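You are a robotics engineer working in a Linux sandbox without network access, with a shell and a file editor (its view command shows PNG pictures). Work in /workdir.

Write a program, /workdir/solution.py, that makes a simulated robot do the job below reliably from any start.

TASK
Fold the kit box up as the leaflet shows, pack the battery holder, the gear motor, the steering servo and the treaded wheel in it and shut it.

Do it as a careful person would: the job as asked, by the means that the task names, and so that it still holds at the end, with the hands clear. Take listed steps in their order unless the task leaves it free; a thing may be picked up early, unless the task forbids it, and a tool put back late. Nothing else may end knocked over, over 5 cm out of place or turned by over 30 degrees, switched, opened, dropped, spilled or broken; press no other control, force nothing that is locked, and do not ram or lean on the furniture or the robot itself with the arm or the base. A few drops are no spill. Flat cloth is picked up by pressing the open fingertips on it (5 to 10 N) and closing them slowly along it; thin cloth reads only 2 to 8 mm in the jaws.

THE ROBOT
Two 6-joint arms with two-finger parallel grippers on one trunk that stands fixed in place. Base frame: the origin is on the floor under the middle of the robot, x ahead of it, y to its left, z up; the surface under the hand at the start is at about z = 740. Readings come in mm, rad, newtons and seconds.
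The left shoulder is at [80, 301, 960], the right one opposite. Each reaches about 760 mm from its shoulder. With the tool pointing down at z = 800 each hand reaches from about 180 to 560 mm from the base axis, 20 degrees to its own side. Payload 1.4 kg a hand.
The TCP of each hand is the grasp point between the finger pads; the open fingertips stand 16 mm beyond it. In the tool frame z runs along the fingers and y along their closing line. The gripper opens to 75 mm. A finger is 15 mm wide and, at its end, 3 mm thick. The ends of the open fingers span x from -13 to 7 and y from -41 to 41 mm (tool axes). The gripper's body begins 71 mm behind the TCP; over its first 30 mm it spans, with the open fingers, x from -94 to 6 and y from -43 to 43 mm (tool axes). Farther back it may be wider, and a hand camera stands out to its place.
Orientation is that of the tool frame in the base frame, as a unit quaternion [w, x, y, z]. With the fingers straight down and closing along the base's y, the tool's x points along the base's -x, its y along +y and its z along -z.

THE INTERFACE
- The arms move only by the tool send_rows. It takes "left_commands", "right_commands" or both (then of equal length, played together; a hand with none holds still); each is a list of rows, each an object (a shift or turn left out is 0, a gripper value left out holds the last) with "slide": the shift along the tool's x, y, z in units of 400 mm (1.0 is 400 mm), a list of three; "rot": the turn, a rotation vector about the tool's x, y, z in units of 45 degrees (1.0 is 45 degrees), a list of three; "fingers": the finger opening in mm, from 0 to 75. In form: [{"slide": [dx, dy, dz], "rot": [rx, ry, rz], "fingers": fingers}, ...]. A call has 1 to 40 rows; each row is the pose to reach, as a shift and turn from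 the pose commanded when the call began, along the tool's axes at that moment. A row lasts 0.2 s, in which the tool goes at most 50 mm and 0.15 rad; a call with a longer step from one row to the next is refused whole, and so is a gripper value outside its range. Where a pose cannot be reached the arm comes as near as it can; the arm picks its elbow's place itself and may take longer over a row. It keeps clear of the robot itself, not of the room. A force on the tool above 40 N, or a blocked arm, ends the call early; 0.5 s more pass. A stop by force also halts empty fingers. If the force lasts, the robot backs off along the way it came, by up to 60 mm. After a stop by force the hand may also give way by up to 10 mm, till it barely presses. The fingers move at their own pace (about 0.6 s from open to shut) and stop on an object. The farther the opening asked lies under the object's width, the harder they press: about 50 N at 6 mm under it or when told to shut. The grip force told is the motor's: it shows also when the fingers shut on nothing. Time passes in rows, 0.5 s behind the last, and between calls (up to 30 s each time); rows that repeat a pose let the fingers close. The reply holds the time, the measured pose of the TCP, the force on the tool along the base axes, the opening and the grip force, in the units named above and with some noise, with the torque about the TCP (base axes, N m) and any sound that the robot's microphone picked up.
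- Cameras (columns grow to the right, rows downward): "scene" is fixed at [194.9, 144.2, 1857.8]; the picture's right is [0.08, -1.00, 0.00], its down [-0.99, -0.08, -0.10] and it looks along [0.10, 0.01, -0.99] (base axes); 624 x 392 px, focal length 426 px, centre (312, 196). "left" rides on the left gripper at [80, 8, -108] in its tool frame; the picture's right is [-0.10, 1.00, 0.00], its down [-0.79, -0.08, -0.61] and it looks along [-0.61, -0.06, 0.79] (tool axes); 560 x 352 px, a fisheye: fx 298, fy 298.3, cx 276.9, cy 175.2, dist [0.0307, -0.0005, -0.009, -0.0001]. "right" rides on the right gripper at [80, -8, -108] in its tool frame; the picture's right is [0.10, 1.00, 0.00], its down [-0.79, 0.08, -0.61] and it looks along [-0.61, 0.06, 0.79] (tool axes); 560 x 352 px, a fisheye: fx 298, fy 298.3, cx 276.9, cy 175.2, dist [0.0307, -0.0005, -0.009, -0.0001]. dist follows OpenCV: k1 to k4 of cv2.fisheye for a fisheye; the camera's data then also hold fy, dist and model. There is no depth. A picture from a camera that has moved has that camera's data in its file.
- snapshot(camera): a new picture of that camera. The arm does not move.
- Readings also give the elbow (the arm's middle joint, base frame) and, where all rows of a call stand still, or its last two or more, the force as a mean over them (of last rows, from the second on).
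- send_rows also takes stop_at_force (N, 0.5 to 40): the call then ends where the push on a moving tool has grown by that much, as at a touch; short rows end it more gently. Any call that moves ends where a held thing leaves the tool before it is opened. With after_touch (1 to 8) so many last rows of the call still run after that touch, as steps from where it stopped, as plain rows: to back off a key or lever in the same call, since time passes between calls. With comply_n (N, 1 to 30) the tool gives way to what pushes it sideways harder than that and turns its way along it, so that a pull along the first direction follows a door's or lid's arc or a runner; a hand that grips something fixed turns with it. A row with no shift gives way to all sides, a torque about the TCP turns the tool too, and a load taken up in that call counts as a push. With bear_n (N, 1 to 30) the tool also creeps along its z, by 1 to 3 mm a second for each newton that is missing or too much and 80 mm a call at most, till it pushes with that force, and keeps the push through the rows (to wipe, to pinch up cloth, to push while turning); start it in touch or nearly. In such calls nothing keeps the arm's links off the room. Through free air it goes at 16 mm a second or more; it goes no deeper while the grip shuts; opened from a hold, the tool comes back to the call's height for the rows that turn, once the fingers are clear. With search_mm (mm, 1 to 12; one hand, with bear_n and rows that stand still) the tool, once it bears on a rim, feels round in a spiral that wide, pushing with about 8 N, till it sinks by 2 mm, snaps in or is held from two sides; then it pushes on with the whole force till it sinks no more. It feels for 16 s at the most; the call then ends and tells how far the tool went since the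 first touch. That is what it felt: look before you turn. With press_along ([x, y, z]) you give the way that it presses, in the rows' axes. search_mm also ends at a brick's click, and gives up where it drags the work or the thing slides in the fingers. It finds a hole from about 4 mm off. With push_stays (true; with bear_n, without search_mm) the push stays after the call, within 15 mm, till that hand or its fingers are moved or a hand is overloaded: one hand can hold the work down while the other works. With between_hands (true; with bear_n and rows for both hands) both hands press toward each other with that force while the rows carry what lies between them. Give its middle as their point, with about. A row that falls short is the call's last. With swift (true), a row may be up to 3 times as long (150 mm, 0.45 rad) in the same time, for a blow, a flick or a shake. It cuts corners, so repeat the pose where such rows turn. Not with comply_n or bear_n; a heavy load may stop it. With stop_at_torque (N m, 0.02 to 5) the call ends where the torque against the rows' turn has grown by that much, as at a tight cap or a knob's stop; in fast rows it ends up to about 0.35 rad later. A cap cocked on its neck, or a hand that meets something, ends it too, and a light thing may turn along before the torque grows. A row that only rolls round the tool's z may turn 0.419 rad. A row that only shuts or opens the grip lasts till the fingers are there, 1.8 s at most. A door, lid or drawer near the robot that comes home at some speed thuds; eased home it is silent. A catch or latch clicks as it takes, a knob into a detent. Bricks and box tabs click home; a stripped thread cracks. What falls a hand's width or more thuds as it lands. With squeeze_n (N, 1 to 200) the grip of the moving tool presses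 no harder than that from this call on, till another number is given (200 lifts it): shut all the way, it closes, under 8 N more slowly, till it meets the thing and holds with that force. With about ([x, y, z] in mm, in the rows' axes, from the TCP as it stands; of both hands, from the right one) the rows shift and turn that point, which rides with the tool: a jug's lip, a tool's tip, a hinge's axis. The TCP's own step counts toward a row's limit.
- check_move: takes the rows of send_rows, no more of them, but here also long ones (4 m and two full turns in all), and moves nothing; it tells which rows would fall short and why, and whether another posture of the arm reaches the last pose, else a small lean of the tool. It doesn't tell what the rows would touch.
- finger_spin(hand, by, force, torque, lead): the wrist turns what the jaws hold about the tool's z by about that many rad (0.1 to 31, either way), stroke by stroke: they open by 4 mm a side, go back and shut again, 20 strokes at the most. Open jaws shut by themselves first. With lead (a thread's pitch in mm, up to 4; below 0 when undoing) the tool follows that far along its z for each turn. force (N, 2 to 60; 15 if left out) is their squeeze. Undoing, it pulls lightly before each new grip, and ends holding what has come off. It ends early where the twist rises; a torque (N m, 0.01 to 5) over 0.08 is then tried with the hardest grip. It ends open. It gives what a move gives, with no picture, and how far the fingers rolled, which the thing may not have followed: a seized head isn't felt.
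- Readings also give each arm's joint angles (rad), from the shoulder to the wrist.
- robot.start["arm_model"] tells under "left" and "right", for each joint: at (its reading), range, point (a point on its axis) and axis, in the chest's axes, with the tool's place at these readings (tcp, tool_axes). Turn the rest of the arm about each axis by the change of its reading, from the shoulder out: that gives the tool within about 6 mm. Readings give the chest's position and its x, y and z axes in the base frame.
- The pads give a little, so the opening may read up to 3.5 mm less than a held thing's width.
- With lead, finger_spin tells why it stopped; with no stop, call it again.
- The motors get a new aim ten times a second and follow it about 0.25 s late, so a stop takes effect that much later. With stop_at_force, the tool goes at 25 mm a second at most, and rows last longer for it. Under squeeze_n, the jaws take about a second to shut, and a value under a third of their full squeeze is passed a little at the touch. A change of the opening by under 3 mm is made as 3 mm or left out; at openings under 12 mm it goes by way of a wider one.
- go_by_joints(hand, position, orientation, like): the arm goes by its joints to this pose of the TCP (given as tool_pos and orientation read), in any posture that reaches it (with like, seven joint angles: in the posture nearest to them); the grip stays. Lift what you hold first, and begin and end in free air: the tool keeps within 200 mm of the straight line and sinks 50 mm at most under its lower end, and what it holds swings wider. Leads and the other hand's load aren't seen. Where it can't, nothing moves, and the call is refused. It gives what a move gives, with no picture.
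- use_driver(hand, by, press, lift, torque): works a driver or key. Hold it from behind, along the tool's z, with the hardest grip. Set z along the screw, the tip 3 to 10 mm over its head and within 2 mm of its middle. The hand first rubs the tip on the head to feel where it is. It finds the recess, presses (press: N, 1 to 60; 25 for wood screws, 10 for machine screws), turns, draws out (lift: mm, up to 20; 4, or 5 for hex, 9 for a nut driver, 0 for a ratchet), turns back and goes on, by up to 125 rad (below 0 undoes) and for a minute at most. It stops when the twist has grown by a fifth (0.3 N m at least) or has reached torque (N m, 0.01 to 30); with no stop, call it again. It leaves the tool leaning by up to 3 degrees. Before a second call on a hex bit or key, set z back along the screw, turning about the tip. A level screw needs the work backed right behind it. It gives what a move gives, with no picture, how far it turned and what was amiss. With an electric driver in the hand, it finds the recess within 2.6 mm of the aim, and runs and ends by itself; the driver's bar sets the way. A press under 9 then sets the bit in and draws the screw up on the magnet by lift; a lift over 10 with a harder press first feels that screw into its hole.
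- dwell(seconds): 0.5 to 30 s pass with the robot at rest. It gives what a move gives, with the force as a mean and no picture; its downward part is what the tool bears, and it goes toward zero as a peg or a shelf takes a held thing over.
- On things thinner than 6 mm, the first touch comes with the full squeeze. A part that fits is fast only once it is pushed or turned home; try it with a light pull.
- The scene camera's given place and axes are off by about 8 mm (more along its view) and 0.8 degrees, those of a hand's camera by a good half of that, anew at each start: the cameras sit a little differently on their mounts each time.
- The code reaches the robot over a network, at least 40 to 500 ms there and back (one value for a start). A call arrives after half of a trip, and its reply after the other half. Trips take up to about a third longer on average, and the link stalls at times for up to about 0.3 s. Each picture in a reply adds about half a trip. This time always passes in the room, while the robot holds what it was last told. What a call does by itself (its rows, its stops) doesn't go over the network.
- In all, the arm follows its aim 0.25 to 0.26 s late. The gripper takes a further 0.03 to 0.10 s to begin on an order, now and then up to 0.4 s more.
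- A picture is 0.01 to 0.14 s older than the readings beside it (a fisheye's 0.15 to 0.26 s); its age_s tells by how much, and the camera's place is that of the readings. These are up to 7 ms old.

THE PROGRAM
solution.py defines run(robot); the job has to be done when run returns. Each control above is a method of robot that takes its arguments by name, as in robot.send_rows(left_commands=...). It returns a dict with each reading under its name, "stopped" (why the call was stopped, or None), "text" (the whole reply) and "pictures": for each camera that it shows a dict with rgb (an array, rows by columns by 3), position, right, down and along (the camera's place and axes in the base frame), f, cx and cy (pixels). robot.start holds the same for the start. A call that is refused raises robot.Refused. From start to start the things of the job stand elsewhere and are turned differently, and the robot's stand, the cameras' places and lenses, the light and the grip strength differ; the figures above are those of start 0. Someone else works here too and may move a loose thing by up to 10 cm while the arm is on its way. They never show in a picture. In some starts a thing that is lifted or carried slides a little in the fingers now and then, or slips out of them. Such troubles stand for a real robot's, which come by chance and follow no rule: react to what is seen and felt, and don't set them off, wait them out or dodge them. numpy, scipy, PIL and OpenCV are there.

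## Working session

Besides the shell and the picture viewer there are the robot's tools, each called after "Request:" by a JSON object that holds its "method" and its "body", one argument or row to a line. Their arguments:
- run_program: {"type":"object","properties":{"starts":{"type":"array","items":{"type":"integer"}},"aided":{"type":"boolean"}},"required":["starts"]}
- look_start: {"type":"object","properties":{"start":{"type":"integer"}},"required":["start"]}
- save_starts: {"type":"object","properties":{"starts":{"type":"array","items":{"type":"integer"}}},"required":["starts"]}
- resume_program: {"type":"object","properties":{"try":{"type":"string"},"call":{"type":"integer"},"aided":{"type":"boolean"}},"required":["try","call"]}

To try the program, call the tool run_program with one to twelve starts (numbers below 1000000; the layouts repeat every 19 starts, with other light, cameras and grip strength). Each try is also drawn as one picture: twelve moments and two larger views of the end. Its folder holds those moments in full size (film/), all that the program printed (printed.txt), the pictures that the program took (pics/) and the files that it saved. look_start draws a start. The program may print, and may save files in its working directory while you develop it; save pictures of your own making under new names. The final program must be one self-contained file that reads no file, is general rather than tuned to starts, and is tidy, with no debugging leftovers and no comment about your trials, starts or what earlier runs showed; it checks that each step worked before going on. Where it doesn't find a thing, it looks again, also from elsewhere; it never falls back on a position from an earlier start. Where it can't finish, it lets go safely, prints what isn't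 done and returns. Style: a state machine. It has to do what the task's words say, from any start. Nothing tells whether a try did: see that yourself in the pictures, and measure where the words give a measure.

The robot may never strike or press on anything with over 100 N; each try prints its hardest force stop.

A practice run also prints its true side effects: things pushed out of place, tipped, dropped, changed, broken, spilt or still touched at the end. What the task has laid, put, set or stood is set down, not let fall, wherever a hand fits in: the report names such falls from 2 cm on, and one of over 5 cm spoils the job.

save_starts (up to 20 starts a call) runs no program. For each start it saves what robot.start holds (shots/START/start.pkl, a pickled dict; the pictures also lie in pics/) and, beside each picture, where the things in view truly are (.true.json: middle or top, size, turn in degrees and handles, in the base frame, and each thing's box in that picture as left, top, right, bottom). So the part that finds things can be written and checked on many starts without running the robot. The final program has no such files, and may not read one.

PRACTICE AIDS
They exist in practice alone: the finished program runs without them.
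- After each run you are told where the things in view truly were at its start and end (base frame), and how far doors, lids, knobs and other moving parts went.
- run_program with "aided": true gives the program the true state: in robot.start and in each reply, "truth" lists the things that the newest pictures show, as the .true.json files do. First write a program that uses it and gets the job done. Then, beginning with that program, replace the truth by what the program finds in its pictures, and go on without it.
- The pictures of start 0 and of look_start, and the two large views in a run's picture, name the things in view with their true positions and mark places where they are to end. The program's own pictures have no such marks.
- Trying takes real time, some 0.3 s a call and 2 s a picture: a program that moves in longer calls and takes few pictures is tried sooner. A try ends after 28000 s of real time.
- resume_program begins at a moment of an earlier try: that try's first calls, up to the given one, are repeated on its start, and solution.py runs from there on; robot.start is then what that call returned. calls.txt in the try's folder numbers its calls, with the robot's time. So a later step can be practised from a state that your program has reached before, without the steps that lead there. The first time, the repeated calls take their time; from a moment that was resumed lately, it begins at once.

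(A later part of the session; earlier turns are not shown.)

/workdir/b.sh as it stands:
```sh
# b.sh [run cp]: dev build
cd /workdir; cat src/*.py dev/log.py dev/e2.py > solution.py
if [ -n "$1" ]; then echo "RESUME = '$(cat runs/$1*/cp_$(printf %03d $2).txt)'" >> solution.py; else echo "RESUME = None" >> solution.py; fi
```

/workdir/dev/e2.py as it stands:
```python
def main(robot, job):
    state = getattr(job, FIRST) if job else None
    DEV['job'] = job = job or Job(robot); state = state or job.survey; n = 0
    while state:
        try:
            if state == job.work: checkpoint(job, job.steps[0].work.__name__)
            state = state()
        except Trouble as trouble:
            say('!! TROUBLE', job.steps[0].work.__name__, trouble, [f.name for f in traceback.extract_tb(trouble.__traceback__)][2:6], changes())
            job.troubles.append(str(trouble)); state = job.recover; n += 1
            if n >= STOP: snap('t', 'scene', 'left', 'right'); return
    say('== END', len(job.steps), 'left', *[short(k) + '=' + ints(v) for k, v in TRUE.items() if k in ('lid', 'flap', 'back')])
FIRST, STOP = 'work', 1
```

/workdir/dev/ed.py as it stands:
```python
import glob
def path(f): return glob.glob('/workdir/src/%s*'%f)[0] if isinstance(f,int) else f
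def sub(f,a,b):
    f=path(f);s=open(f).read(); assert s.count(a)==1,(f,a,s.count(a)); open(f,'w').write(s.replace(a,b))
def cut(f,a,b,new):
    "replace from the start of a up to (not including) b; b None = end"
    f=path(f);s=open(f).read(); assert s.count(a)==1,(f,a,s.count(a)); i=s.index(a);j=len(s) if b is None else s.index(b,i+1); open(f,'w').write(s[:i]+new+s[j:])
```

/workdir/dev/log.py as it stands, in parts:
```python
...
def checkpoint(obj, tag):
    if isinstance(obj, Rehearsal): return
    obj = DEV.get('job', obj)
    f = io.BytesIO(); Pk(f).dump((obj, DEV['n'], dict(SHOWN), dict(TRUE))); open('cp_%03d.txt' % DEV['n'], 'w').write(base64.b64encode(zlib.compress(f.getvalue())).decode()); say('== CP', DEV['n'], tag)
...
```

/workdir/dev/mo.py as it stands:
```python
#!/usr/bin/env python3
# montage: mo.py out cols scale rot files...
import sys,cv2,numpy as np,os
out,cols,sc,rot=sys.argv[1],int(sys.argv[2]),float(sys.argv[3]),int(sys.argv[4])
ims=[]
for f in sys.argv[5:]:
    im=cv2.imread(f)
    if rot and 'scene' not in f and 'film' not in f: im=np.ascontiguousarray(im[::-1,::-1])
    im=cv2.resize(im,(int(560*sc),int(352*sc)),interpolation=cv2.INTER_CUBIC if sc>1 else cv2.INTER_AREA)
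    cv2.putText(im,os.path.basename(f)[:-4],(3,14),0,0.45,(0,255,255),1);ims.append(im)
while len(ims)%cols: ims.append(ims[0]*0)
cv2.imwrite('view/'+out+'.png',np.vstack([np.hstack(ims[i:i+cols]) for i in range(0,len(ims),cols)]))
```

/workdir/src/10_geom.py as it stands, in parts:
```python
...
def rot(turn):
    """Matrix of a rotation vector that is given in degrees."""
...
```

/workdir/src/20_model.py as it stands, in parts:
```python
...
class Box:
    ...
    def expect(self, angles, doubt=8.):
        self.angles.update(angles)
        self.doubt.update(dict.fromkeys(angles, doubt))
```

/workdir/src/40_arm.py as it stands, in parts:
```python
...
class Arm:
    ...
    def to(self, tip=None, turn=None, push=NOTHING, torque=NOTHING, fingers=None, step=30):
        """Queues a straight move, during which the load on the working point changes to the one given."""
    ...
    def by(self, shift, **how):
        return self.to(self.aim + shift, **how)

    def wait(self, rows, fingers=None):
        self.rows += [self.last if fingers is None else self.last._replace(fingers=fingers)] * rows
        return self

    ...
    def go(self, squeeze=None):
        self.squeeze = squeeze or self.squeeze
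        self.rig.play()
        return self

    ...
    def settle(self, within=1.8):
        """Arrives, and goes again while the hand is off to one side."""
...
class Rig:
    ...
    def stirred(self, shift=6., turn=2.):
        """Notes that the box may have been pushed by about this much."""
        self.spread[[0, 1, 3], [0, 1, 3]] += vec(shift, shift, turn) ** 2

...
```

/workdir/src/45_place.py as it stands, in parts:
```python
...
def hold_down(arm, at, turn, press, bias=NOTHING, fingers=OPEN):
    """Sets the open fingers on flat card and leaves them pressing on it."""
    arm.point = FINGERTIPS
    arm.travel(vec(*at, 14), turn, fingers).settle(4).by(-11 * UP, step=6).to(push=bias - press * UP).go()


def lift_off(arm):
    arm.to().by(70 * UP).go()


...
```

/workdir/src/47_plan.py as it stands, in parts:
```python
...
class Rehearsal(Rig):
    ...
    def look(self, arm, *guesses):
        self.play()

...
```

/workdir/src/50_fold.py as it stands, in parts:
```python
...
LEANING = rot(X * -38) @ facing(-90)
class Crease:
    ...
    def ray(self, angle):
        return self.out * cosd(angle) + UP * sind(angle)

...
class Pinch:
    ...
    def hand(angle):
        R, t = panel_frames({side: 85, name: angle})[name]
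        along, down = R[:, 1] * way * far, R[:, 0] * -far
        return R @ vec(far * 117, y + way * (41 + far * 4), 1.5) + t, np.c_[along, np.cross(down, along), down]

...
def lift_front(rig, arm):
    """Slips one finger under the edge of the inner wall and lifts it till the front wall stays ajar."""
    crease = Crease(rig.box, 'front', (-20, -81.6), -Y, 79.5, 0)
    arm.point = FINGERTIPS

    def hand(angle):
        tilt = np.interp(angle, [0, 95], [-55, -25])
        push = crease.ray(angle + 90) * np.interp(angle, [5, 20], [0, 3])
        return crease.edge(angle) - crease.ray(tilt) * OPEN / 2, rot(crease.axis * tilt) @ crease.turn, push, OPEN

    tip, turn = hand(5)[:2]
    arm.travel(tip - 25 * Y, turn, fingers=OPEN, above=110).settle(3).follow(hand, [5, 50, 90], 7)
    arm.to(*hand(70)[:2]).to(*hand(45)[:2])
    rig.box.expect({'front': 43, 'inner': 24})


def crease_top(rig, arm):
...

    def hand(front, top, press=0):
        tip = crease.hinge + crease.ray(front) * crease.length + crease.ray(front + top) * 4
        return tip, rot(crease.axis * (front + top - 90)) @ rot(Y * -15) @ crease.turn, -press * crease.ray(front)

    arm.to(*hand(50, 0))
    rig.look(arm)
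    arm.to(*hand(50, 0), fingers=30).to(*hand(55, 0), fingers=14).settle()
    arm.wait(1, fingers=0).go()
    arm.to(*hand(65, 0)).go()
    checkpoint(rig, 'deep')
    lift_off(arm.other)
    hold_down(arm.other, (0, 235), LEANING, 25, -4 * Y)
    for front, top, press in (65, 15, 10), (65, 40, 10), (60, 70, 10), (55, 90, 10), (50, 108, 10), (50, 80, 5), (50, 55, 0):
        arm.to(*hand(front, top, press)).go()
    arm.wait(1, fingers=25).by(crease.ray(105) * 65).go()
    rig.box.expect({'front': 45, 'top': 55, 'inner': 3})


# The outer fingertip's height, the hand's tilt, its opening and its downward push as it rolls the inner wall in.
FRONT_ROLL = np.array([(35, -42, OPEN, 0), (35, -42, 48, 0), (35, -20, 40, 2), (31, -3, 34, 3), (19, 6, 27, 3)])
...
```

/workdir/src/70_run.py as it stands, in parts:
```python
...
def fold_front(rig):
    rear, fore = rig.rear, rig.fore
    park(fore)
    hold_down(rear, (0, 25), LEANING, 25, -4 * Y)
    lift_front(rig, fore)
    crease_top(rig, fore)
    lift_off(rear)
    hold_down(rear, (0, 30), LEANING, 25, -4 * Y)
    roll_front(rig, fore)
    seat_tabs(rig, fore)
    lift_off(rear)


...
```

```bash
cd /workdir && cat src/30_vision.py; ls runs | tail -8; sed -n '/CP 132/,$p' runs/083_start27/out.txt | cut -c1-170
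```

```text
# ---------------------------------------------------------------- seeing

def sample(image, uv):
    uv = uv.astype('f4').reshape(len(uv), -1, 2)
    return cv2.remap(image, uv[..., 0], uv[..., 1], cv2.INTER_LINEAR, borderMode=cv2.BORDER_REPLICATE)


class View:
    """A picture with its camera; p and R place the camera in whatever frame the caller works in."""

    def __init__(self, pic):
        self.rgb = np.asarray(pic['rgb'])
        self.p = np.array(pic['position'], float)
        u, _, v = np.linalg.svd(np.array([pic['right'], pic['down'], pic['along']]).T)
        self.R = u @ v
        self.f = np.array([pic['f'], pic.get('fy', pic['f'])])
        self.c = np.array([pic['cx'], pic['cy']])
        self.k = pic.get('dist')
        self.hidden = np.ones(self.rgb.shape[:2], 'u1')
        self.hidden[3:-3, 3:-3] = 0

    def project(self, points):
        ray = (points - self.p) @ self.R
        if self.k is None:
            return ray[..., :2] / np.maximum(ray[..., 2:], 1) * self.f + self.c
        r = norm(ray[..., :2]) + 1e-9
        t = np.minimum(np.arctan2(r, ray[..., 2]), 1.5)
        d = t * np.polyval([*self.k[::-1], 1], t * t)
        return ray[..., :2] * (d / r)[..., None] * self.f + self.c

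    def hide(self, corners, margin=4):
        """Marks the pixels that a convex body covers."""
        corners = np.array(corners, float)
        dense = np.vstack([(corners[:, None] * a + corners * (1 - a)).reshape(-1, 3) for a in (.25, .5)])
        dense = dense[(dense - self.p) @ self.R[:, 2] > 5]
        if len(dense) > 2:
            hull = cv2.convexHull(self.project(dense).round().astype('i4'))
            cv2.fillConvexPoly(self.hidden, hull, 1)
            cv2.polylines(self.hidden, [hull], True, 1, 2 * margin)

    @cached_property
    def solid(self):
        """0 in narrow dark gaps such as the floor's slots, 1 elsewhere."""
        red = cv2.GaussianBlur(self.rgb[..., 0].astype('f4'), (0, 0), .6) + 5
        return np.clip((red / cv2.morphologyEx(red, cv2.MORPH_CLOSE, np.ones((23, 23))) - .5) / .4, 0, 1)

    @cached_property
    def card(self):
        """How much each pixel looks like brown card rather than the grey table or the red floor, 0 to 1."""
        rgb = cv2.GaussianBlur(self.rgb.astype('f4'), (0, 0), .7)
        warmth = (rgb[..., 0] - rgb[..., 2]) / (rgb.sum(2) + 20)
        warmth *= ramp((rgb[..., 0] + 6) * (rgb[..., 2] + 6) / (rgb[..., 1] + 6) ** 2, 1.35, 1.15)
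        seen = warmth[self.hidden == 0]
        low, high = -.02, .18
        for _ in range(4):
            mid = (low + high) / 2
            low, high = np.median(np.r_[seen[seen < mid], low]), np.median(np.r_[seen[seen >= mid], high])
            if high - low < .09:
                low, high = (high - .16, high) if mid > .08 else (low, low + .16)
        warm = np.clip((warmth - low) / (high - low), 0, 1)
        lit = np.percentile(np.r_[rgb[..., 0][(warm > .5) & (self.hidden == 0)], 100], 70)
        return (warm * np.clip(rgb[..., 0] / lit * 6 - .8, 0, 1)).astype('f4')

    def normals(self, place, points, outward):
        """Outward normals, in the picture, of edges through these points."""
        mid = self.project(place(points))
        along = self.project(place(points + np.cross(UP, outward))) - mid
        normal = along[:, ::-1] * [1, -1] / (norm(along)[:, None] + 1e-9)
        return normal * np.sign(((self.project(place(points + outward)) - mid) * normal).sum(1))[:, None]

    def outline(self, angles, with_slots):
        """The edges of the box model that show well: its rim against the background, and the slots."""
        normal = self.normals(lambda points: folded(angles, points), RIM, RIM_OUT)
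        faces = [folded(angles, RIM + UP * z) for z in (-1.5, 1.5)]
        lower, upper = pixels = [self.project(face) for face in faces]
        on_top = ((upper - lower) * normal).sum(1, keepdims=True) > 0
        uv = np.where(on_top, upper, lower)
        mask, cover = np.zeros_like(self.hidden), self.hidden.copy()
        for i in range(len(NAMES)):
            for face in pixels:
                for image in (mask, cover) if faces[1][RIM_PANEL == i, 2].max() > 10 else (mask,):
                    cv2.fillPoly(image, [(face[RIM_PANEL == i] * 8).round().astype('i4')], 1, shift=3)
        beyond = uv[:, None] + normal[:, None] * np.array([2, 4, 7])[:, None]
        ok = RIM_OUT.any(1) & ~sample(mask, beyond).any(1) & ~sample(self.hidden, uv).any(1)
        slots = SLOT_RIM + 1.5 * UP
        shown = SLOT_OUT.any(1) & ~sample(cover, self.project(slots)).any(1) & (norm(slots - self.p) < 260) & with_slots
        flat = np.vstack([(RIM + np.where(on_top, 1.5, -1.5) * UP)[ok], slots[shown]])
        normal = np.vstack([normal[ok], self.normals(np.array, slots, SLOT_OUT)[shown]])
        owner = np.r_[RIM_PANEL[ok], np.zeros(shown.sum(), int)]
        return flat, owner, normal, np.arange(len(flat)) >= ok.sum(), mask


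EDGE_BIAS = .3      # pixels by which blur makes the card look smaller
Fit = namedtuple('Fit', 'p R move spread angles doubt agreeing share mismatch')


def fit_box(view, angles, doubt, pivot, prior, reach, first_move):
    """Moves the camera (in the box frame) and the doubted creases till the model's outline lies on the card's.

    A move is a shift and a turn about the pivot; prior is its covariance; reach is how many pixels to search.
    """
    angles, free = dict(angles), list(doubt)
    p0, R0, a0 = view.p, view.R, np.array([angles[n] for n in free])
    stiffness = np.linalg.inv(block_diag(prior, *[d * d for d in doubt.values()]))
    x = np.r_[first_move, np.zeros(len(free))]

    def place(x):
        Q = rot(x[3:6])
        view.p, view.R = pivot + Q @ (p0 - pivot) + x[:3], Q @ R0
        angles.update(zip(free, a0 + x[6:]))

    def misfit(x):
        place(x)
        return ((view.project(folded(angles, flat, owner)) - target) * normal).sum(1)

    for width in [w for w in (40, 32, 24, 16, 10, 8, 6, 4, 3) if w <= reach]:
        flat, owner, normal, is_slot, mask = view.outline(angles, width <= 10)
        if len(flat) < 15:
            return Fit(p0, R0, x[:6], prior, angles, doubt, 0, 0., np.inf)
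        uv = view.project(folded(angles, flat, owner))
        offsets = np.arange(-width, width + .1, .5)
        line = uv[:, None] + normal[:, None] * offsets[:, None]
        gap = normal[:, None] * (1 + width / 12)
        drop = np.where(is_slot[:, None], *[sample(image, line - gap) - sample(image, line + gap)
                                            for image in (view.solid, view.card)]) * (1 - sample(view.hidden, line))
        best = (drop - np.abs(offsets) * .2 / width).argmax(1)
        near = np.maximum(drop - .15, 1e-6) * (np.abs(offsets - offsets[best, None]) <= 2)
        target = uv + normal * ((near * offsets).sum(1) / near.sum(1) + EDGE_BIAS)[:, None]
        found = drop.max(1) > .3
        e = misfit(x)
        J = np.array([(misfit(x + d * .05) - e) / .05 for d in np.eye(len(x))]).T
        dx = np.zeros(len(x))
        for scale in (1, .5, .3, .2, .2):
            w = found / (1 + ((e + J @ dx) / (width * scale)) ** 2) / max(1.5, width * scale) ** 2
            spread = np.linalg.inv(J.T * w @ J + stiffness)
            dx = -spread @ (J.T * w @ e + stiffness @ x)
        x = x + dx
    good = found & (np.abs(misfit(x)) < 1.5)
    mismatch = np.count_nonzero(((view.card > .5) != mask) & (view.hidden == 0))
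    doubt = dict(zip(free, np.maximum(np.sqrt(np.diag(spread))[6:], 2)))
    return Fit(view.p, view.R, x[:6], spread[:6, :6], angles, doubt, int(good.sum()), good.mean(), mismatch)


def find_fingertip(grey, guess):
    """Pixel of the apex of the dark finger that points up near the guess."""
    k = 4
    corner = np.maximum(guess.round().astype(int) - 40, 0)
    patch = cv2.resize(grey[corner[1]:corner[1] + 100, corner[0]:corner[0] + 80], None, fx=k, fy=k,
                       interpolation=cv2.INTER_CUBIC)
    level = (np.median(patch[:25 * k]) + np.percentile(patch[-10 * k:], 15)) / 2
    for _ in range(2):
        labels = cv2.connectedComponents((patch < level).astype('u1'))[1]
        rows, cols = np.nonzero(labels == np.bincount(labels[-1], minlength=2)[1:].argmax() + 1)
        if not len(rows) or not 5 * k <= rows.min() < 90 * k:
            return None
        top = rows.min()
        mid = cols[rows < top + 2 * k].mean()
        level = (np.median(patch[top - 5 * k:top - 2 * k, int(mid)]) + patch[top + 5 * k, int(mid)]) / 2
    return corner + np.array([mid + .5, top]) / k - .5


def fit_mount(view, opening):
    """Shift (mm) and turn (degrees) of a hand camera, given in the tool frame, that put the fingertips right."""
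    tips = np.array([[6.5, s * (opening / 2 + 1.3), 15] for s in (-1, 1)])
    grey = cv2.GaussianBlur(view.rgb.astype('f4').mean(2), (0, 0), .6)
    seen = [find_fingertip(grey, uv) for uv in view.project(tips)]
    if any(uv is None for uv in seen):
        return None
    p0, R0 = view.p, view.R

    def misfit(x):
        view.p, view.R = p0 + x[:3], rot(x[3:]) @ R0
        return np.r_[(view.project(tips) - seen).ravel() / .4, x[:3] / 4, x[3:] / .4]

    result = least_squares(misfit, np.zeros(6))
    view.p, view.R = p0, R0
    return result.x if result.cost < 11 else None


def hand_bodies(opening):
    """Corners of the fingers and the gripper's body in the tool frame."""
    finger = [(7, 0, 16), (7, 3, 16), (-4, 0, 16), (-4, 3, 16), (-41, 0, -16), (-41, 11, -16), (-60, 0, -30),
              (7, 0, -58), (7, 24, -58), (-60, 26, -58), (-60, 0, -58)]
    body = [(x, y, z) for x, z in ((-96, -38), (6, -66), (6, -100), (-96, -100)) for y in (-60, 60)]
    return [np.array([(x, s * (y + opening / 2), z) for x, y, z in finger]) for s in (-1, 1)] + [np.array(body)]


080_start36
080_start37
081_start22
081_start27
082_start22
082_start27
083_start27
083_start9
== CP 132 fold_front
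#133 r park -128,-154,230 e-1,-1,1 r0,0,0 F-2,0,-1 o75 
#134 l hold_down 0,25,14 e2,0,5 r0,-1,0 F0,-1,-2 o75 
#135 l hold_down 0,25,3 e-8,4,-4 r2,1,-0 F1,-4,-27 o75 
#136 r lift_front -20,-164,37 e-1,0,1 r-1,0,0 F1,0,-1 o75 
*137 r follow -20,-105,85 e-1,4,4 r1,1,-0 F-2,3,1 o75/1 box=383,-169,741,-2,0 front=36 inner=32 top=7
*138 r follow -20,-105,85 e-1,2,2 r1,1,-0 F-2,2,1 o75/1 front=35
*139 r follow -20,-50,98 e2,1,1 r0,0,-0 F-1,2,-0 o75 front=72 inner=34
*140 r crease_top -20,-115,41 e1,0,-1 r0,0,0 F-2,0,2 o75 front=33 inner=22 top=1
L141 r crease_top 156/0.83/1618 d2,1,-0 r0,0,-1 boxerr-2,-2,1 s+ 87~2(83) inner 18~2(22) fe- 88~3(95) fe+ 88~3(95) front 37~2(33)
*142 r crease_top -20,-111,44 e1,-2,-1 r-1,0,-0 F-1,1,1 o14 front=43
#143 r crease_top -20,-111,44 e0,-2,-2 r-1,0,0 F0,2,1 o14 
#144 r crease_top -20,-111,44 e0,-2,-1 r0,0,0 F-2,2,2 o14 
*145 r crease_top -20,-111,44 e1,-3,-1 r-1,0,-0 F-2,2,-0 o2/54 front=49 inner=11 top=-3
*146 r crease_top -20,-104,49 e1,-6,-2 r-1,0,-1 F-3,4,0 o2/54 front=55 inner=12 top=-1
== CP 146 deep
*147 l lift_off 3,25,73 e-1,2,-5 r1,0,0 F-2,2,0 o75 box=383,-162,744,-2,2 front=46 inner=18 top=1
#148 l hold_down 0,235,14 e1,-1,-1 r0,0,0 F-1,0,-1 o75 
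#149 l hold_down 0,235,3 e-7,3,-3 r1,1,-0 F1,-3,-26 o75 
*150 r crease_top -20,-103,49 e-1,0,-4 r0,0,-0 F0,5,-4 o2/55 box=382,-161,742,-2,0 front=51 inner=24 top=4
*151 r crease_top -20,-101,49 e-1,3,-2 r2,0,-1 F-1,6,-9 o2/54 front=56 inner=37 top=12
*152 r crease_top -20,-103,46 e0,3,-3 r2,0,-1 F0,6,-9 o2/54 front=48 inner=43 top=38
*153 r crease_top -20,-106,43 e-1,3,-5 r2,0,-1 F3,7,-8 o2/54 front=41 inner=41 top=64
*154 r crease_top -20,-109,40 e-1,8,-1 r2,0,-1 F2,4,-12 o2/55 fe-=100 front=43 s-=87 top=74
*155 r crease_top -20,-110,41 e0,4,-4 r2,0,-1 F-2,1,-1 o2/54 fe-=96 front=38 inner=30 top=62
*156 r crease_top -20,-111,42 e1,2,1 r1,0,-1 F-1,-1,1 o2/54 front=40 inner=24 top=41
*157 r crease_top -20,-95,105 e-2,2,-1 r0,1,-0 F1,1,2 o25 front=34 inner=22 top=38
#158 l lift_off 0,235,73 e-3,1,-3 r0,0,-0 F-1,-1,1 o75 
#159 l hold_down 0,30,14 e1,-2,4 r0,0,-0 F0,0,-1 o75 
#160 l hold_down 0,30,3 e-7,2,-3 r1,1,-1 F-1,-3,-27 o75 
#161 r roll_front -25,-92,50 e-3,1,0 r1,0,-0 F0,-1,-1 o75 
L162 r roll_front 189/0.84/1122 d0,0,0 r0,0,-0 boxerr-2,-9,1 s+ 88~2(83) inner -1~6(22) fe- 88~3(96) fe+ 88~3(95) front 44~2(34) top 48~5(38)
*163 r follow -25,-59,61 e-3,4,5 r1,1,-0 F-2,4,0 o75/1 front=74
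*164 r follow -25,-67,51 e-1,-9,-0 r-2,1,-1 F-1,6,-3 o51/18 front=52 inner=61 top=36
*165 r follow -25,-66,42 e0,1,5 r0,0,-1 F-1,6,-4 o46/33 front=67 inner=102 top=2
*166 r follow -25,-68,32 e0,5,9 r1,0,-1 F2,6,-12 o46/53 fe+=100 fe-=99 front=71 s+=88 top=13
*167 r follow -25,-72,18 e0,8,19 r3,1,-1 F2,8,-22 o46/54 inner=104 s+=92 s-=92 top=18
#168 r follow -25,-72,18 e0,7,19 r3,0,-1 F0,5,-25 o46/54 
#169 r follow -25,-72,18 e1,7,19 r2,0,-1 F1,3,-26 o46/54 
   ! send_rows ['stops so far: 1, the hardest at 40 N', 'stopped in row 3 (left hand): the force on the tool passed its limit at 40 N (the readings are from after the sto
*170 r roll_front -25,-69,32 e0,0,0 r0,0,0 F-1,2,-5 o6/54 box=384,-160,743,-1,1 fe+=96 fe-=90 front=90 inner=6 s+=88 s-=90 top=7
!! TROUBLE fold_front a move was cut short ['fold_front', 'roll_front', 'go', 'dplay'] 
    t 
```

```bash
cd /workdir && sed -n '/fold_front$/,$p' runs/082_start27/out.txt | cut -c1-150 | head -48; grep -l "pinched" runs/*/out.txt | tail -4
```

```text
== CP 129 fold_front
#130 r park -145,-153,230 e1,-1,1 r0,0,0 F-2,0,-1 o75 
#131 l hold_down 0,25,14 e1,-1,3 r0,0,0 F0,0,-0 o75 
#132 l hold_down 0,25,3 e-7,3,-5 r1,1,-0 F0,-2,-28 o75 
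#133 r lift_front -20,-164,37 e-2,1,-0 r0,0,0 F2,0,-2 o75 
*134 r follow -20,-105,85 e-2,4,3 r1,1,-0 F-2,3,3 o75/1 front=38 inner=30 top=8
#135 r follow -20,-105,85 e-2,3,2 r1,1,-0 F1,1,2 o75/1 
*136 r follow -20,-50,98 e0,0,0 r0,0,-0 F0,3,-0 o75 front=74
*137 r crease_top -20,-115,41 e0,-1,-1 r0,0,0 F-1,0,1 o75 front=34 inner=21 top=3
L138 r crease_top 191/0.85/1563 d2,1,0 r0,0,-0 boxerr-1,-2,0 inner 21~2(21) fe- 88~3(95) fe+ 88~3(95) front 36~2(34)
*139 r crease_top -20,-111,44 e1,-3,-2 r-1,0,-0 F-2,1,3 o14/1 front=43
#140 r crease_top -20,-111,44 e0,-2,-1 r-1,0,-0 F0,0,1 o14/1 
#141 r crease_top -20,-111,44 e0,-2,-1 r-1,0,-0 F1,1,2 o14/1 
*142 r crease_top -20,-111,44 e0,-2,-1 r-1,0,-0 F0,1,1 o2/54 front=50 inner=9 top=-2
*143 r crease_top -20,-104,49 e0,-5,-2 r-1,0,-0 F-4,3,-1 o2/54 front=56 top=2
== CP 143 deep
*144 l lift_off 2,26,73 e0,2,-2 r0,0,0 F-1,1,1 o75 box=394,-159,743,0,1 front=50 inner=12 top=4
#145 l hold_down 0,235,14 e0,-1,-1 r0,0,0 F0,1,-1 o75 
#146 l hold_down 0,235,3 e-7,2,-5 r1,1,-0 F1,-2,-26 o75 
*147 r crease_top -20,-103,49 e-1,2,-3 r1,0,-0 F-3,5,-6 o2/54 front=56 inner=16 top=8
*148 r crease_top -20,-101,49 e-1,6,-1 r2,0,-0 F3,5,-11 o2/54 front=60 inner=26 top=19
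*149 r crease_top -20,-103,46 e-1,4,-4 r2,0,-0 F2,5,-9 o2/54 front=50 top=54
*150 r crease_top -20,-106,43 e-1,4,-6 r2,0,-1 F1,6,-8 o2/54 front=42 top=78
*151 r crease_top -20,-109,40 e-2,9,-2 r3,-1,-1 F2,5,-12 o2/54 box=394,-158,741,0,0 fe-=103 front=45 top=87
*152 r crease_top -20,-110,41 e-1,5,-4 r1,0,-1 F-2,0,-2 o2/54 fe-=98 front=40 inner=21 top=69
*153 r crease_top -20,-111,42 e0,2,-1 r0,0,-0 F-4,-1,1 o2/54 box=394,-158,743,0,1 inner=18 top=47
*154 r crease_top -20,-95,105 e-3,1,-2 r0,0,0 F1,1,2 o25 front=34 top=45
#155 l lift_off 0,235,73 e-1,1,-1 r-1,1,-0 F-2,1,1 o75 
#156 l hold_down 0,30,14 e0,0,2 r0,0,0 F0,0,-1 o75 
*157 l hold_down 0,30,3 e-8,3,-3 r1,1,-0 F-1,-3,-26 o75 box=394,-159,741,0,0
#158 r roll_front -25,-92,50 e0,2,-0 r0,0,0 F0,-1,-1 o75 
L159 r roll_front 154/0.97/1180 d2,-3,0 r0,0,0 boxerr-1,-7,0 s+ 87~2(83) inner 2~6(18) fe- 88~3(98) fe+ 88~3(95) front 39~2(34) top 52~5(45)
*160 r follow -25,-59,61 e-1,6,3 r1,1,-0 F-2,4,0 o75 front=83
*161 r follow -25,-67,51 e-2,4,4 r1,0,0 F2,1,-1 o48 inner=21 top=48
*162 r follow -25,-66,42 e0,7,7 r3,0,-0 F-1,3,-6 o41 fe+=99 fe-=117 front=91 inner=29 s-=79 top=53
*163 r follow -25,-68,32 e0,9,13 r3,0,-0 F3,3,-13 o35/8 fe-=121 inner=48 s-=88 top=52
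*164 r follow -25,-68,32 e0,9,13 r2,0,-0 F1,1,-15 o35/8 s+=84 top=53
*165 r follow -25,-68,32 e0,7,12 r2,0,-0 F1,-1,-16 o35/7 s-=90
*166 r follow -25,-72,18 e0,10,25 r4,1,-0 F3,1,-27 o32/27 fe-=118 inner=71 s-=92 top=40
#167 r follow -25,-72,18 e1,8,25 r4,1,-0 F2,-1,-27 o32/27 
#168 r follow -25,-72,18 e1,8,25 r4,1,-0 F2,-2,-27 o32/27 
!! TROUBLE fold_front the right hand is held up ['fold_front', 'roll_front', 'follow'] 
    t 
runs/053_start3/out.txt
runs/054_start3/out.txt
runs/055_start3/out.txt
runs/056_start3/out.txt
```

```bash
cd /workdir && python3 dev/mo.py b 2 1 0 runs/083_start27/look141r.png runs/083_start27/look162r.png
```

```text
(no output)
```

View /workdir/view/b.png

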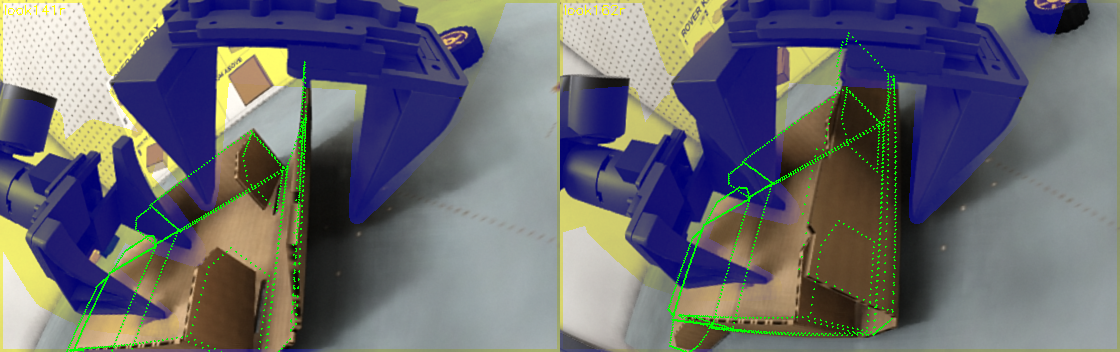

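```bash
cd /workdir && for r in 052 053 056 059 060; do echo "--- $r"; grep -E "^[*L]|click|==" runs/${r}_start3/out.txt | cut -c1-140 | head -24; done
```

```text
--- 052
*119 r follow -20,-105,85 e0,4,4 r1,0,-0 F-2,2,2 o75/1 front=37 inner=32 top=7
*121 r follow -20,-50,98 e1,0,1 r0,0,-0 F1,2,-0 o75/1 front=70 inner=35
*122 r crease_top -20,-115,41 e0,-1,0 r0,0,-0 F-1,1,1 o75 front=32 inner=23 top=2
L123 r crease_top 151/0.80/2478 d1,0,1 r0,0,-1 boxerr-2,-9,-0 inner 21~2(23) front 35~2(32)
*124 r crease_top -20,-111,44 e0,-3,-1 r-1,0,0 F-2,2,1 o14/1 front=42
*127 r crease_top -20,-111,44 e-1,-2,-3 r-1,1,-0 F0,2,-2 o2/55 front=48 inner=9 top=-0
*128 r crease_top -20,-104,49 e0,-3,-2 r-1,0,-0 F-2,2,3 o2/55 front=57
== CP 128 deep
*129 l lift_off 1,25,73 e2,-1,2 r0,0,0 F-1,1,1 o75 box=381,-133,742,-6,1 front=53 top=5
*132 r crease_top -20,-103,49 e0,3,-2 r1,1,-0 F2,4,-5 o2/54 front=60 top=11
*133 r crease_top -20,-101,49 e-1,13,1 r3,1,-0 F4,4,-12 o2/56 front=71 inner=12 top=20
*134 r crease_top -20,-103,46 e-2,8,-2 r2,1,-1 F2,5,-10 o2/55 front=59 top=58
*135 r crease_top -20,-106,43 e-3,6,-4 r2,0,-1 F3,8,-11 o2/55 front=51 top=82
*136 r crease_top -20,-109,40 e-3,9,-1 r2,0,-1 F3,6,-11 o2/56 fe+=88 fe-=88 top=93
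*137 r crease_top -20,-110,41 e-2,4,-4 r1,0,-1 F-1,1,-2 o2/55 fe+=84 fe-=83 front=44 top=74
*138 r crease_top -20,-111,42 e0,1,-3 r0,0,-0 F-3,-1,1 o2/55 front=42 top=52
*139 r crease_top -20,-95,105 e0,3,1 r1,0,-0 F1,1,1 o26 front=35 inner=17 top=49
== CP 139 top
--- 053
*141 r follow -25,-59,61 e-1,6,4 r2,1,-0 F-2,2,1 o75/1 box=381,-132,758,-6,9 front=43 lid=5
*142 r follow -25,-59,61 e-1,6,3 r2,1,-0 F1,0,1 o75 front=39
*144 r follow -25,-68,50 e0,7,3 r2,0,-0 F1,-1,-0 o46 box=381,-131,761,-6,10 front=34 inner=20
*145 r follow -25,-67,40 e-1,-2,-6 r-1,1,-0 F3,1,0 o38/1 box=381,-132,758,-6,8 front=44 inner=22
*147 r follow -25,-71,30 e-1,-2,-7 r0,0,-1 F3,4,-1 o29/1 box=380,-125,745,-6,3 front=60 lid=-0 s-=83 top=40
*149 r follow -25,-76,20 e0,2,-1 r1,0,0 F-1,0,-5 o17/4 box=380,-124,741,-6,0 fe+=86 fe-=86 front=70 inner=15 top=28
*150 r follow -25,-79,16 e1,6,4 r1,0,0 F4,0,-9 o13/16 front=75 s-=81 top=18
*151 r roll_front -25,-79,16 e6,11,7 r2,-1,1 F2,0,-9 o2/55 box=384,-124,741,-5,0 fe+=89 fe-=89 front=87 inner=10 top=-4
== CP 151 pinched
*154 r main -25,-79,16 e2,4,3 r1,0,1 F-1,0,-2 o30 box=381,-114,742,-5,0 fe+=85 fe-=84 front=53 inner=17 top=15
*155 r main -25,-79,76 e2,3,2 r1,0,0 F-2,1,2 o30 box=380,-112,742,-5,0 fe-=81 front=52 top=17
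== CP 155 open
--- 056
L145 r roll_front 201/0.94/2414 d-1,-5,0 r0,0,1 boxerr-2,-9,-0 fe- 88~3(83) inner 5~6(17) front 37~2(35) top 57~4(49)
*146 r follow -25,-59,61 e-1,4,3 r2,1,-0 F-1,5,-1 o75/1 fe+=90 fe-=90 front=87 s-=83
*147 r follow -25,-67,51 e-1,3,3 r1,0,0 F1,2,-2 o48 fe+=92 fe-=92 front=88 inner=21 top=47
*148 r follow -25,-66,42 e0,6,2 r2,0,-0 F1,2,-1 o41 fe+=97 fe-=97 front=91 inner=31 top=63
*149 r follow -25,-68,32 e1,4,1 r1,0,0 F1,2,-4 o33/3 fe+=92 fe-=92 front=89 inner=40 s+=89 s-=89 top=86
*150 r follow -25,-72,18 e2,3,4 r1,0,0 F2,2,-5 o27/2 inner=55 top=96
*151 r roll_front -25,-74,19 e3,-2,3 r0,0,0 F-4,-1,-2 o8/52 fe+=90 fe-=90 inner=114 top=65
== CP 151 pinched
*152 r main -25,-74,19 e3,-1,2 r0,-1,-0 F-2,0,-2 o12/6 inner=104 top=71
*154 r main -25,-74,13 e2,-2,7 r0,0,0 F0,0,-11 o9/56 inner=108
*156 r main -25,-74,13 e2,-2,7 r0,0,0 F2,1,-8 o9/55 top=72
*157 r main -25,-74,13 e2,0,4 r1,0,0 F1,1,-1 o29 top=70
== CP 158 open
--- 059
*153 r main -25,-74,19 e3,-2,2 r-1,-1,0 F-1,0,-11 o9/15 inner=110 top=70
*154 r main -25,-74,19 e3,-4,1 r-1,-1,0 F0,0,-17 o9/16 inner=102 top=79
   ! send_rows ['heard: click, click']
*155 r main -25,-74,19 e3,-4,-2 r-1,-1,0 F2,1,-22 o9/17 inner=100 top=80
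--- 060
*153 r seat_tabs -25,-74,19 e3,-2,2 r-1,-1,0 F-1,1,-12 o9/15 inner=110 top=70
*154 r seat_tabs -25,-74,19 e3,-4,1 r-1,-1,0 F0,-1,-17 o9/16 inner=102 top=78
   ! send_rows ['heard: click, click']
*155 r seat_tabs -25,-74,19 e3,-4,0 r-1,-1,0 F1,1,-21 o9/16 inner=100 top=80
== CP 158 latched
L160 r drag 207/0.90/6141 d1,-2,1 r0,0,-0 boxerr-2,-7,-0 inner 90~2(99) top 90~2(80)
*163 r drag -5,16,3 e-1,6,-0 r1,0,1 F0,-3,-7 o74 box=381,-135,741,-6,0
L165 r drag 154/0.82/8723 d-5,-9,-1 r0,0,14 boxerr-5,-4,1 inner 90~2(99) top 90~2(80)
== CP 165 dragged
L168 l main 80/1.00/15651 d-7,3,-1 r0,-1,1 boxerr-3,-6,0 inner 90~2(99) top 90~2(80)
L172 r turn_ear 128/1.00/12097 d-2,0,0 r-1,0,-0 boxerr-2,-6,0 inner 90~2(99) top 90~2(80)
*174 r turn_ear -77,113,33 e-2,-1,-2 r0,1,-0 F1,-1,0 o15 be-=7
*175 r turn_ear -77,113,33 e-1,-1,-2 r0,1,0 F0,1,-1 o3/55 be-=19 box=378,-134,743,-6,1
```

```bash
cd /workdir && python3 - <<'E'
import sys; sys.path.insert(0,'dev')
from ed import *
cut(50,"    def hand(front, top, press=0):","# The outer fingertip's height","""    def hand(front, top, press=0):
        tip = crease.hinge + crease.ray(front) * crease.length + crease.ray(front + top) * DEPTH
        return tip, rot(crease.axis * (front + top - 90)) @ rot(Y * -15) @ crease.turn, -press * crease.ray(front)

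    arm.to(*hand(42, 0))
    rig.stirred(3, 1)
    rig.look(arm)
    arm.to(*hand(42, 0), fingers=30).to(fingers=18).settle()
    arm.wait(1, fingers=0).go()
    for front, top, press in (55, 0, 7), (65, 15, 10), (65, 40, 10), (60, 70, 10), (55, 90, 10), (50, 108, 10), (50, 80, 5), (50, 55, 0):
        arm.to(*hand(front, top, press)).go()
    arm.wait(1, fingers=25).by(crease.ray(105) * 65).go()
    rig.box.expect({'front': 36, 'top': 48, 'inner': 17}, 5)
    rig.stirred(4, 1)


""")
sub(70,"""    lift_front(rig, fore)
""","""    lift_front(rig, fore)
    lift_off(rear)
    hold_down(rear, (0, 235), LEANING, 25, -4 * Y)
    checkpoint(rig, 'ajar')
""")
sub(50,"""    arm.to(*hand(70)[:2]).to(*hand(45)[:2])
    rig.box.expect({'front': 43, 'inner': 24})""","""    arm.to(*hand(70)[:2]).to(*hand(42)[:2]).go()
    rig.box.expect({'front': 34, 'inner': 22})""")
open('dev/e2.py','a').write("DEPTH = 0\n")
E
sh b.sh 083_start27 132
```

```text
(no output)
```

Request:
{"method": "resume_program", "body": {
  "try": "083_start27",
  "call": 132,
  "aided": true
}}

```text
start 27: the program ran to its end; ended at 517 s after 71 calls; force stops 0; side effects: none; picture: runs/084_start27/film.png
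truly, at the start (base frame, mm): kit box middle [416.0, -180.0, 741.0], turned -10.0 degrees; battery holder middle [605.0, -352.0, 749.0], turned -123.0 degrees; kit box inside top [416.0, -178.0, 743.0], turned -10.0 degrees; gear motor middle [567.0, 303.0, 749.0], turned 147.0 degrees; steering servo middle [572.0, 213.0, 749.0], turned 2.0 degrees; treaded wheel middle [482.0, -431.0, 749.0], turned 70.0 degrees; kit box inner wall middle [389.0, -338.0, 741.0], turned to 0.0 degrees (shut 90.0, open 0.0); kit box wall top middle [394.0, -311.0, 741.0], turned to -0.0 degrees (shut 90.0, open 0.0); kit box left front ear middle [289.0, -268.0, 741.0], turned to -0.0 degrees (shut 90.0, open 0.0); kit box front wall middle [398.0, -284.0, 741.0], turned to -0.0 degrees (shut 90.0, open 0.0); kit box lid flap middle [466.0, 118.0, 741.0], turned to 0.0 degrees (shut 90.0, open 0.0); kit box right front ear middle [507.0, -304.0, 741.0], turned to -0.0 degrees (shut 90.0, open 0.0); kit box left lid wing middle [351.0, 43.0, 741.0], turned to 0.0 degrees (shut 90.0, open 0.0)
truly, at the end (base frame, mm): kit box middle [399.0, -109.0, 742.0], turned 6.0 degrees; battery holder middle [605.0, -352.0, 749.0], turned -123.0 degrees; kit box inside top [399.0, -107.0, 743.0], turned 6.0 degrees; gear motor middle [567.0, 303.0, 749.0], turned 147.0 degrees; steering servo middle [572.0, 213.0, 749.0], turned 2.0 degrees; treaded wheel middle [482.0, -431.0, 749.0], turned 70.0 degrees; kit box wall top middle [407.0, -187.0, 790.0], turned to 80.8 degrees (shut 90.0, open 0.0); kit box inner wall middle [406.0, -184.0, 767.0], turned to 98.3 degrees (shut 90.0, open 0.0); kit box lid flap middle [369.0, 192.0, 742.0], turned to 1.4 degrees (shut 90.0, open 0.0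); kit box left side middle [312.0, -118.0, 766.0], turned to 88.8 degrees (shut 90.0, open 0.0); kit box front wall middle [407.0, -191.0, 766.0], turned to 89.5 degrees (shut 90.0, open 0.0); kit box left front ear middle [349.0, -193.0, 766.0], turned to 89.6 degrees (shut 90.0, open 0.0); kit box left back ear middle [332.0, -39.0, 766.0], turned to 93.0 degrees (shut 90.0, open 0.0); kit box lid middle [379.0, 96.0, 741.0], turned to -0.0 degrees (shut 90.0, open 0.0); kit box right front ear middle [464.0, -182.0, 766.0], turned to 89.6 degrees (shut 90.0, open 0.0); kit box right side middle [486.0, -101.0, 766.0], turned to 88.9 degrees (shut 90.0, open 0.0)
truly, parts that move: kit box inner wall turns from 90 (shut) to 0 (open) degrees: 0 at the start, -0.2 to 112.5 on the way, 98.3 at the end; kit box wall top turns from 90 (shut) to 0 (open) degrees: -0 at the start, -0 to 105 on the way, 80.8 at the end; kit box left front ear turns from 90 (shut) to 0 (open) degrees: -0 at the start, -54.9 to 166.7 on the way, 89.6 at the end; kit box front wall turns from 90 (shut) to 0 (open) degrees: -0 at the start, -0.1 to 90.6 on the way, 89.5 at the end; kit box lid flap turns from 90 (shut) to 0 (open) degrees: 0 at the start, 0 to 2.1 on the way, 1.4 at the end; kit box right front ear turns from 90 (shut) to 0 (open) degrees: -0 at the start, -27.1 to 162.2 on the way, 89.6 at the end; kit box left lid wing turns from 90 (shut) to 0 (open) degrees: 0 at the start, 0 to 0.1 on the way, 0.1 at the end; kit box lid turns from 90 (shut) to 0 (open) degrees: 0 at the start, 0 to 2.3 on the way, -0 at the end
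```

```bash
cd /workdir && grep -E "^[*L=!]|   !" runs/084_start27/out.txt | cut -c1-150 | tail -n +5
```

```text
*140 r lift_front -20,-114,79 e-2,1,-0 r0,0,0 F2,-2,0 o75 front=34 inner=22 top=1
== CP 143 ajar
L145 r crease_top 144/0.61/3636 d-7,4,2 r0,0,-1 boxerr4,-5,1 s+ 87~2(83) inner 15~2(22) fe- 88~3(95) fe+ 88~3(95) front 40~2(34)
*147 r crease_top -20,-117,34 e-1,-1,-0 r0,0,0 F1,-1,-1 o2/54 inner=9
*148 r crease_top -20,-109,41 e-1,-3,-3 r0,0,-0 F-3,7,-4 o2/54 front=43 top=5
*149 r crease_top -20,-102,45 e0,1,1 r1,0,-1 F-4,7,-10 o2/54 front=58 top=13
*150 r crease_top -20,-102,45 e0,3,1 r2,0,-1 F-1,5,-10 o3/54 inner=11 top=36
*151 r crease_top -20,-106,43 e-1,1,-3 r1,0,-1 F1,7,-9 o2/54 front=48 top=72
*152 r crease_top -20,-109,41 e-1,1,-5 r2,0,-1 F2,8,-10 o2/54 front=41 top=93
*153 r crease_top -20,-112,38 e-1,4,-2 r2,0,-1 F1,6,-10 o2/54 fe+=99 top=105
*154 r crease_top -20,-112,38 e0,2,-2 r1,-1,-1 F-2,1,-2 o2/54 fe+=96 front=39 top=82
*155 r crease_top -20,-112,38 e1,-2,-0 r0,-1,-1 F1,-1,0 o2/54 inner=8 top=59
*156 r crease_top -20,-96,101 e-2,-1,-3 r0,1,-0 F0,1,2 o25 front=34 inner=16 top=54
L161 r roll_front 148/0.84/728 d8,-1,-0 r0,0,0 boxerr-2,-3,0 inner 18~5(16) fe- 88~3(96) fe+ 88~3(96) front 38~2(34) top 48~4(54)
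*162 r follow -25,-59,61 e-1,3,2 r1,1,-0 F-1,4,-0 o75 front=81
*163 r follow -25,-67,51 e-2,1,2 r0,0,-0 F2,1,-2 o49 inner=20
*164 r follow -25,-66,42 e1,7,1 r2,0,-0 F-2,2,-0 o42 fe+=102 fe-=99 front=91 inner=27 s+=86 top=68
*165 r follow -25,-68,32 e1,4,-1 r1,0,0 F2,0,-3 o34 fe+=90 fe-=90 front=87 inner=34 s+=89 s-=89 top=93
*166 r follow -25,-72,18 e2,3,5 r1,0,-0 F2,0,-7 o27/2 front=90 inner=52 top=98
*167 r roll_front -25,-73,19 e2,-2,4 r-1,0,-1 F-3,0,-2 o8/54 inner=112 top=67
== CP 167 pinched
*169 r seat_tabs -25,-73,19 e2,-3,2 r0,-1,-0 F-1,0,-12 o9/15 inner=104 top=76
   ! send_rows ['heard: click, click']
*170 r seat_tabs -25,-73,19 e2,-3,1 r0,-1,-0 F-1,0,-18 o9/15 inner=100 top=81
== CP 172 fold_back_ears
L176 r turn_ear 76/0.80/3485 d-2,-4,-0 r-1,0,0 boxerr-1,-2,0 inner 90~2(98) top 90~2(81)
*178 r turn_ear -77,113,33 e-4,1,-2 r0,1,-0 F2,0,-0 o14 be-=5
*179 r turn_ear -77,113,33 e-1,1,-2 r0,1,0 F-1,0,0 o2/54 be-=19 box=379,-170,743,-3,1
*182 r turn_ear -52,75,35 e-7,1,-2 r0,1,-0 F0,0,1 o2/54 back=-2 be-=93 box=371,-171,742,-4,1 lid=2
L185 r turn_ear 144/0.84/8154 d3,4,-2 r-1,0,3 boxerr6,-1,0 inner 90~2(98) top 90~2(81) be- 88~3(93)
*187 r turn_ear 74,120,33 e0,2,-6 r1,1,-0 F-6,-3,1 o14 back=-0 be+=10 box=374,-172,742,-4,0 lid=-0
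*188 r turn_ear 74,120,33 e-3,2,-6 r0,0,0 F2,0,0 o3/54 be+=22 box=377,-172,744,-3,2
*191 r turn_ear 45,74,36 e8,3,-3 r1,-2,-0 F-2,-1,1 o2/54 back=-4 be+=91 box=391,-175,745,-1,1 flap=2
*192 r turn_ear 44,74,76 e-3,-3,-5 r0,1,-0 F-1,-1,1 o20 back=-0 box=391,-175,742,-1,0
L195 l drag 110/0.98/1123 d1,6,0 r0,0,-3 boxerr-9,-1,-1 inner 90~2(98) top 90~2(81) be- 88~3(93)
L197 r drag 199/0.90/3355 d-9,2,0 r0,0,-2 boxerr-4,-2,0 inner 90~2(98) top 90~2(81) be- 88~3(93)
*199 l drag -37,347,73 e-1,2,-2 r0,0,0 F0,1,1 o75 box=399,-109,742,6,0
L200 r drag 113/0.42/10274 d0,0,0 r0,0,0 boxerr-7,19,0 inner 90~2(98) front 94~2(90) top 90~2(81) be- 88~3(93)
!! TROUBLE fold_wings the box does not look as it should ['bring_to_station', 'drag', 'look', 'dlook'] 
```

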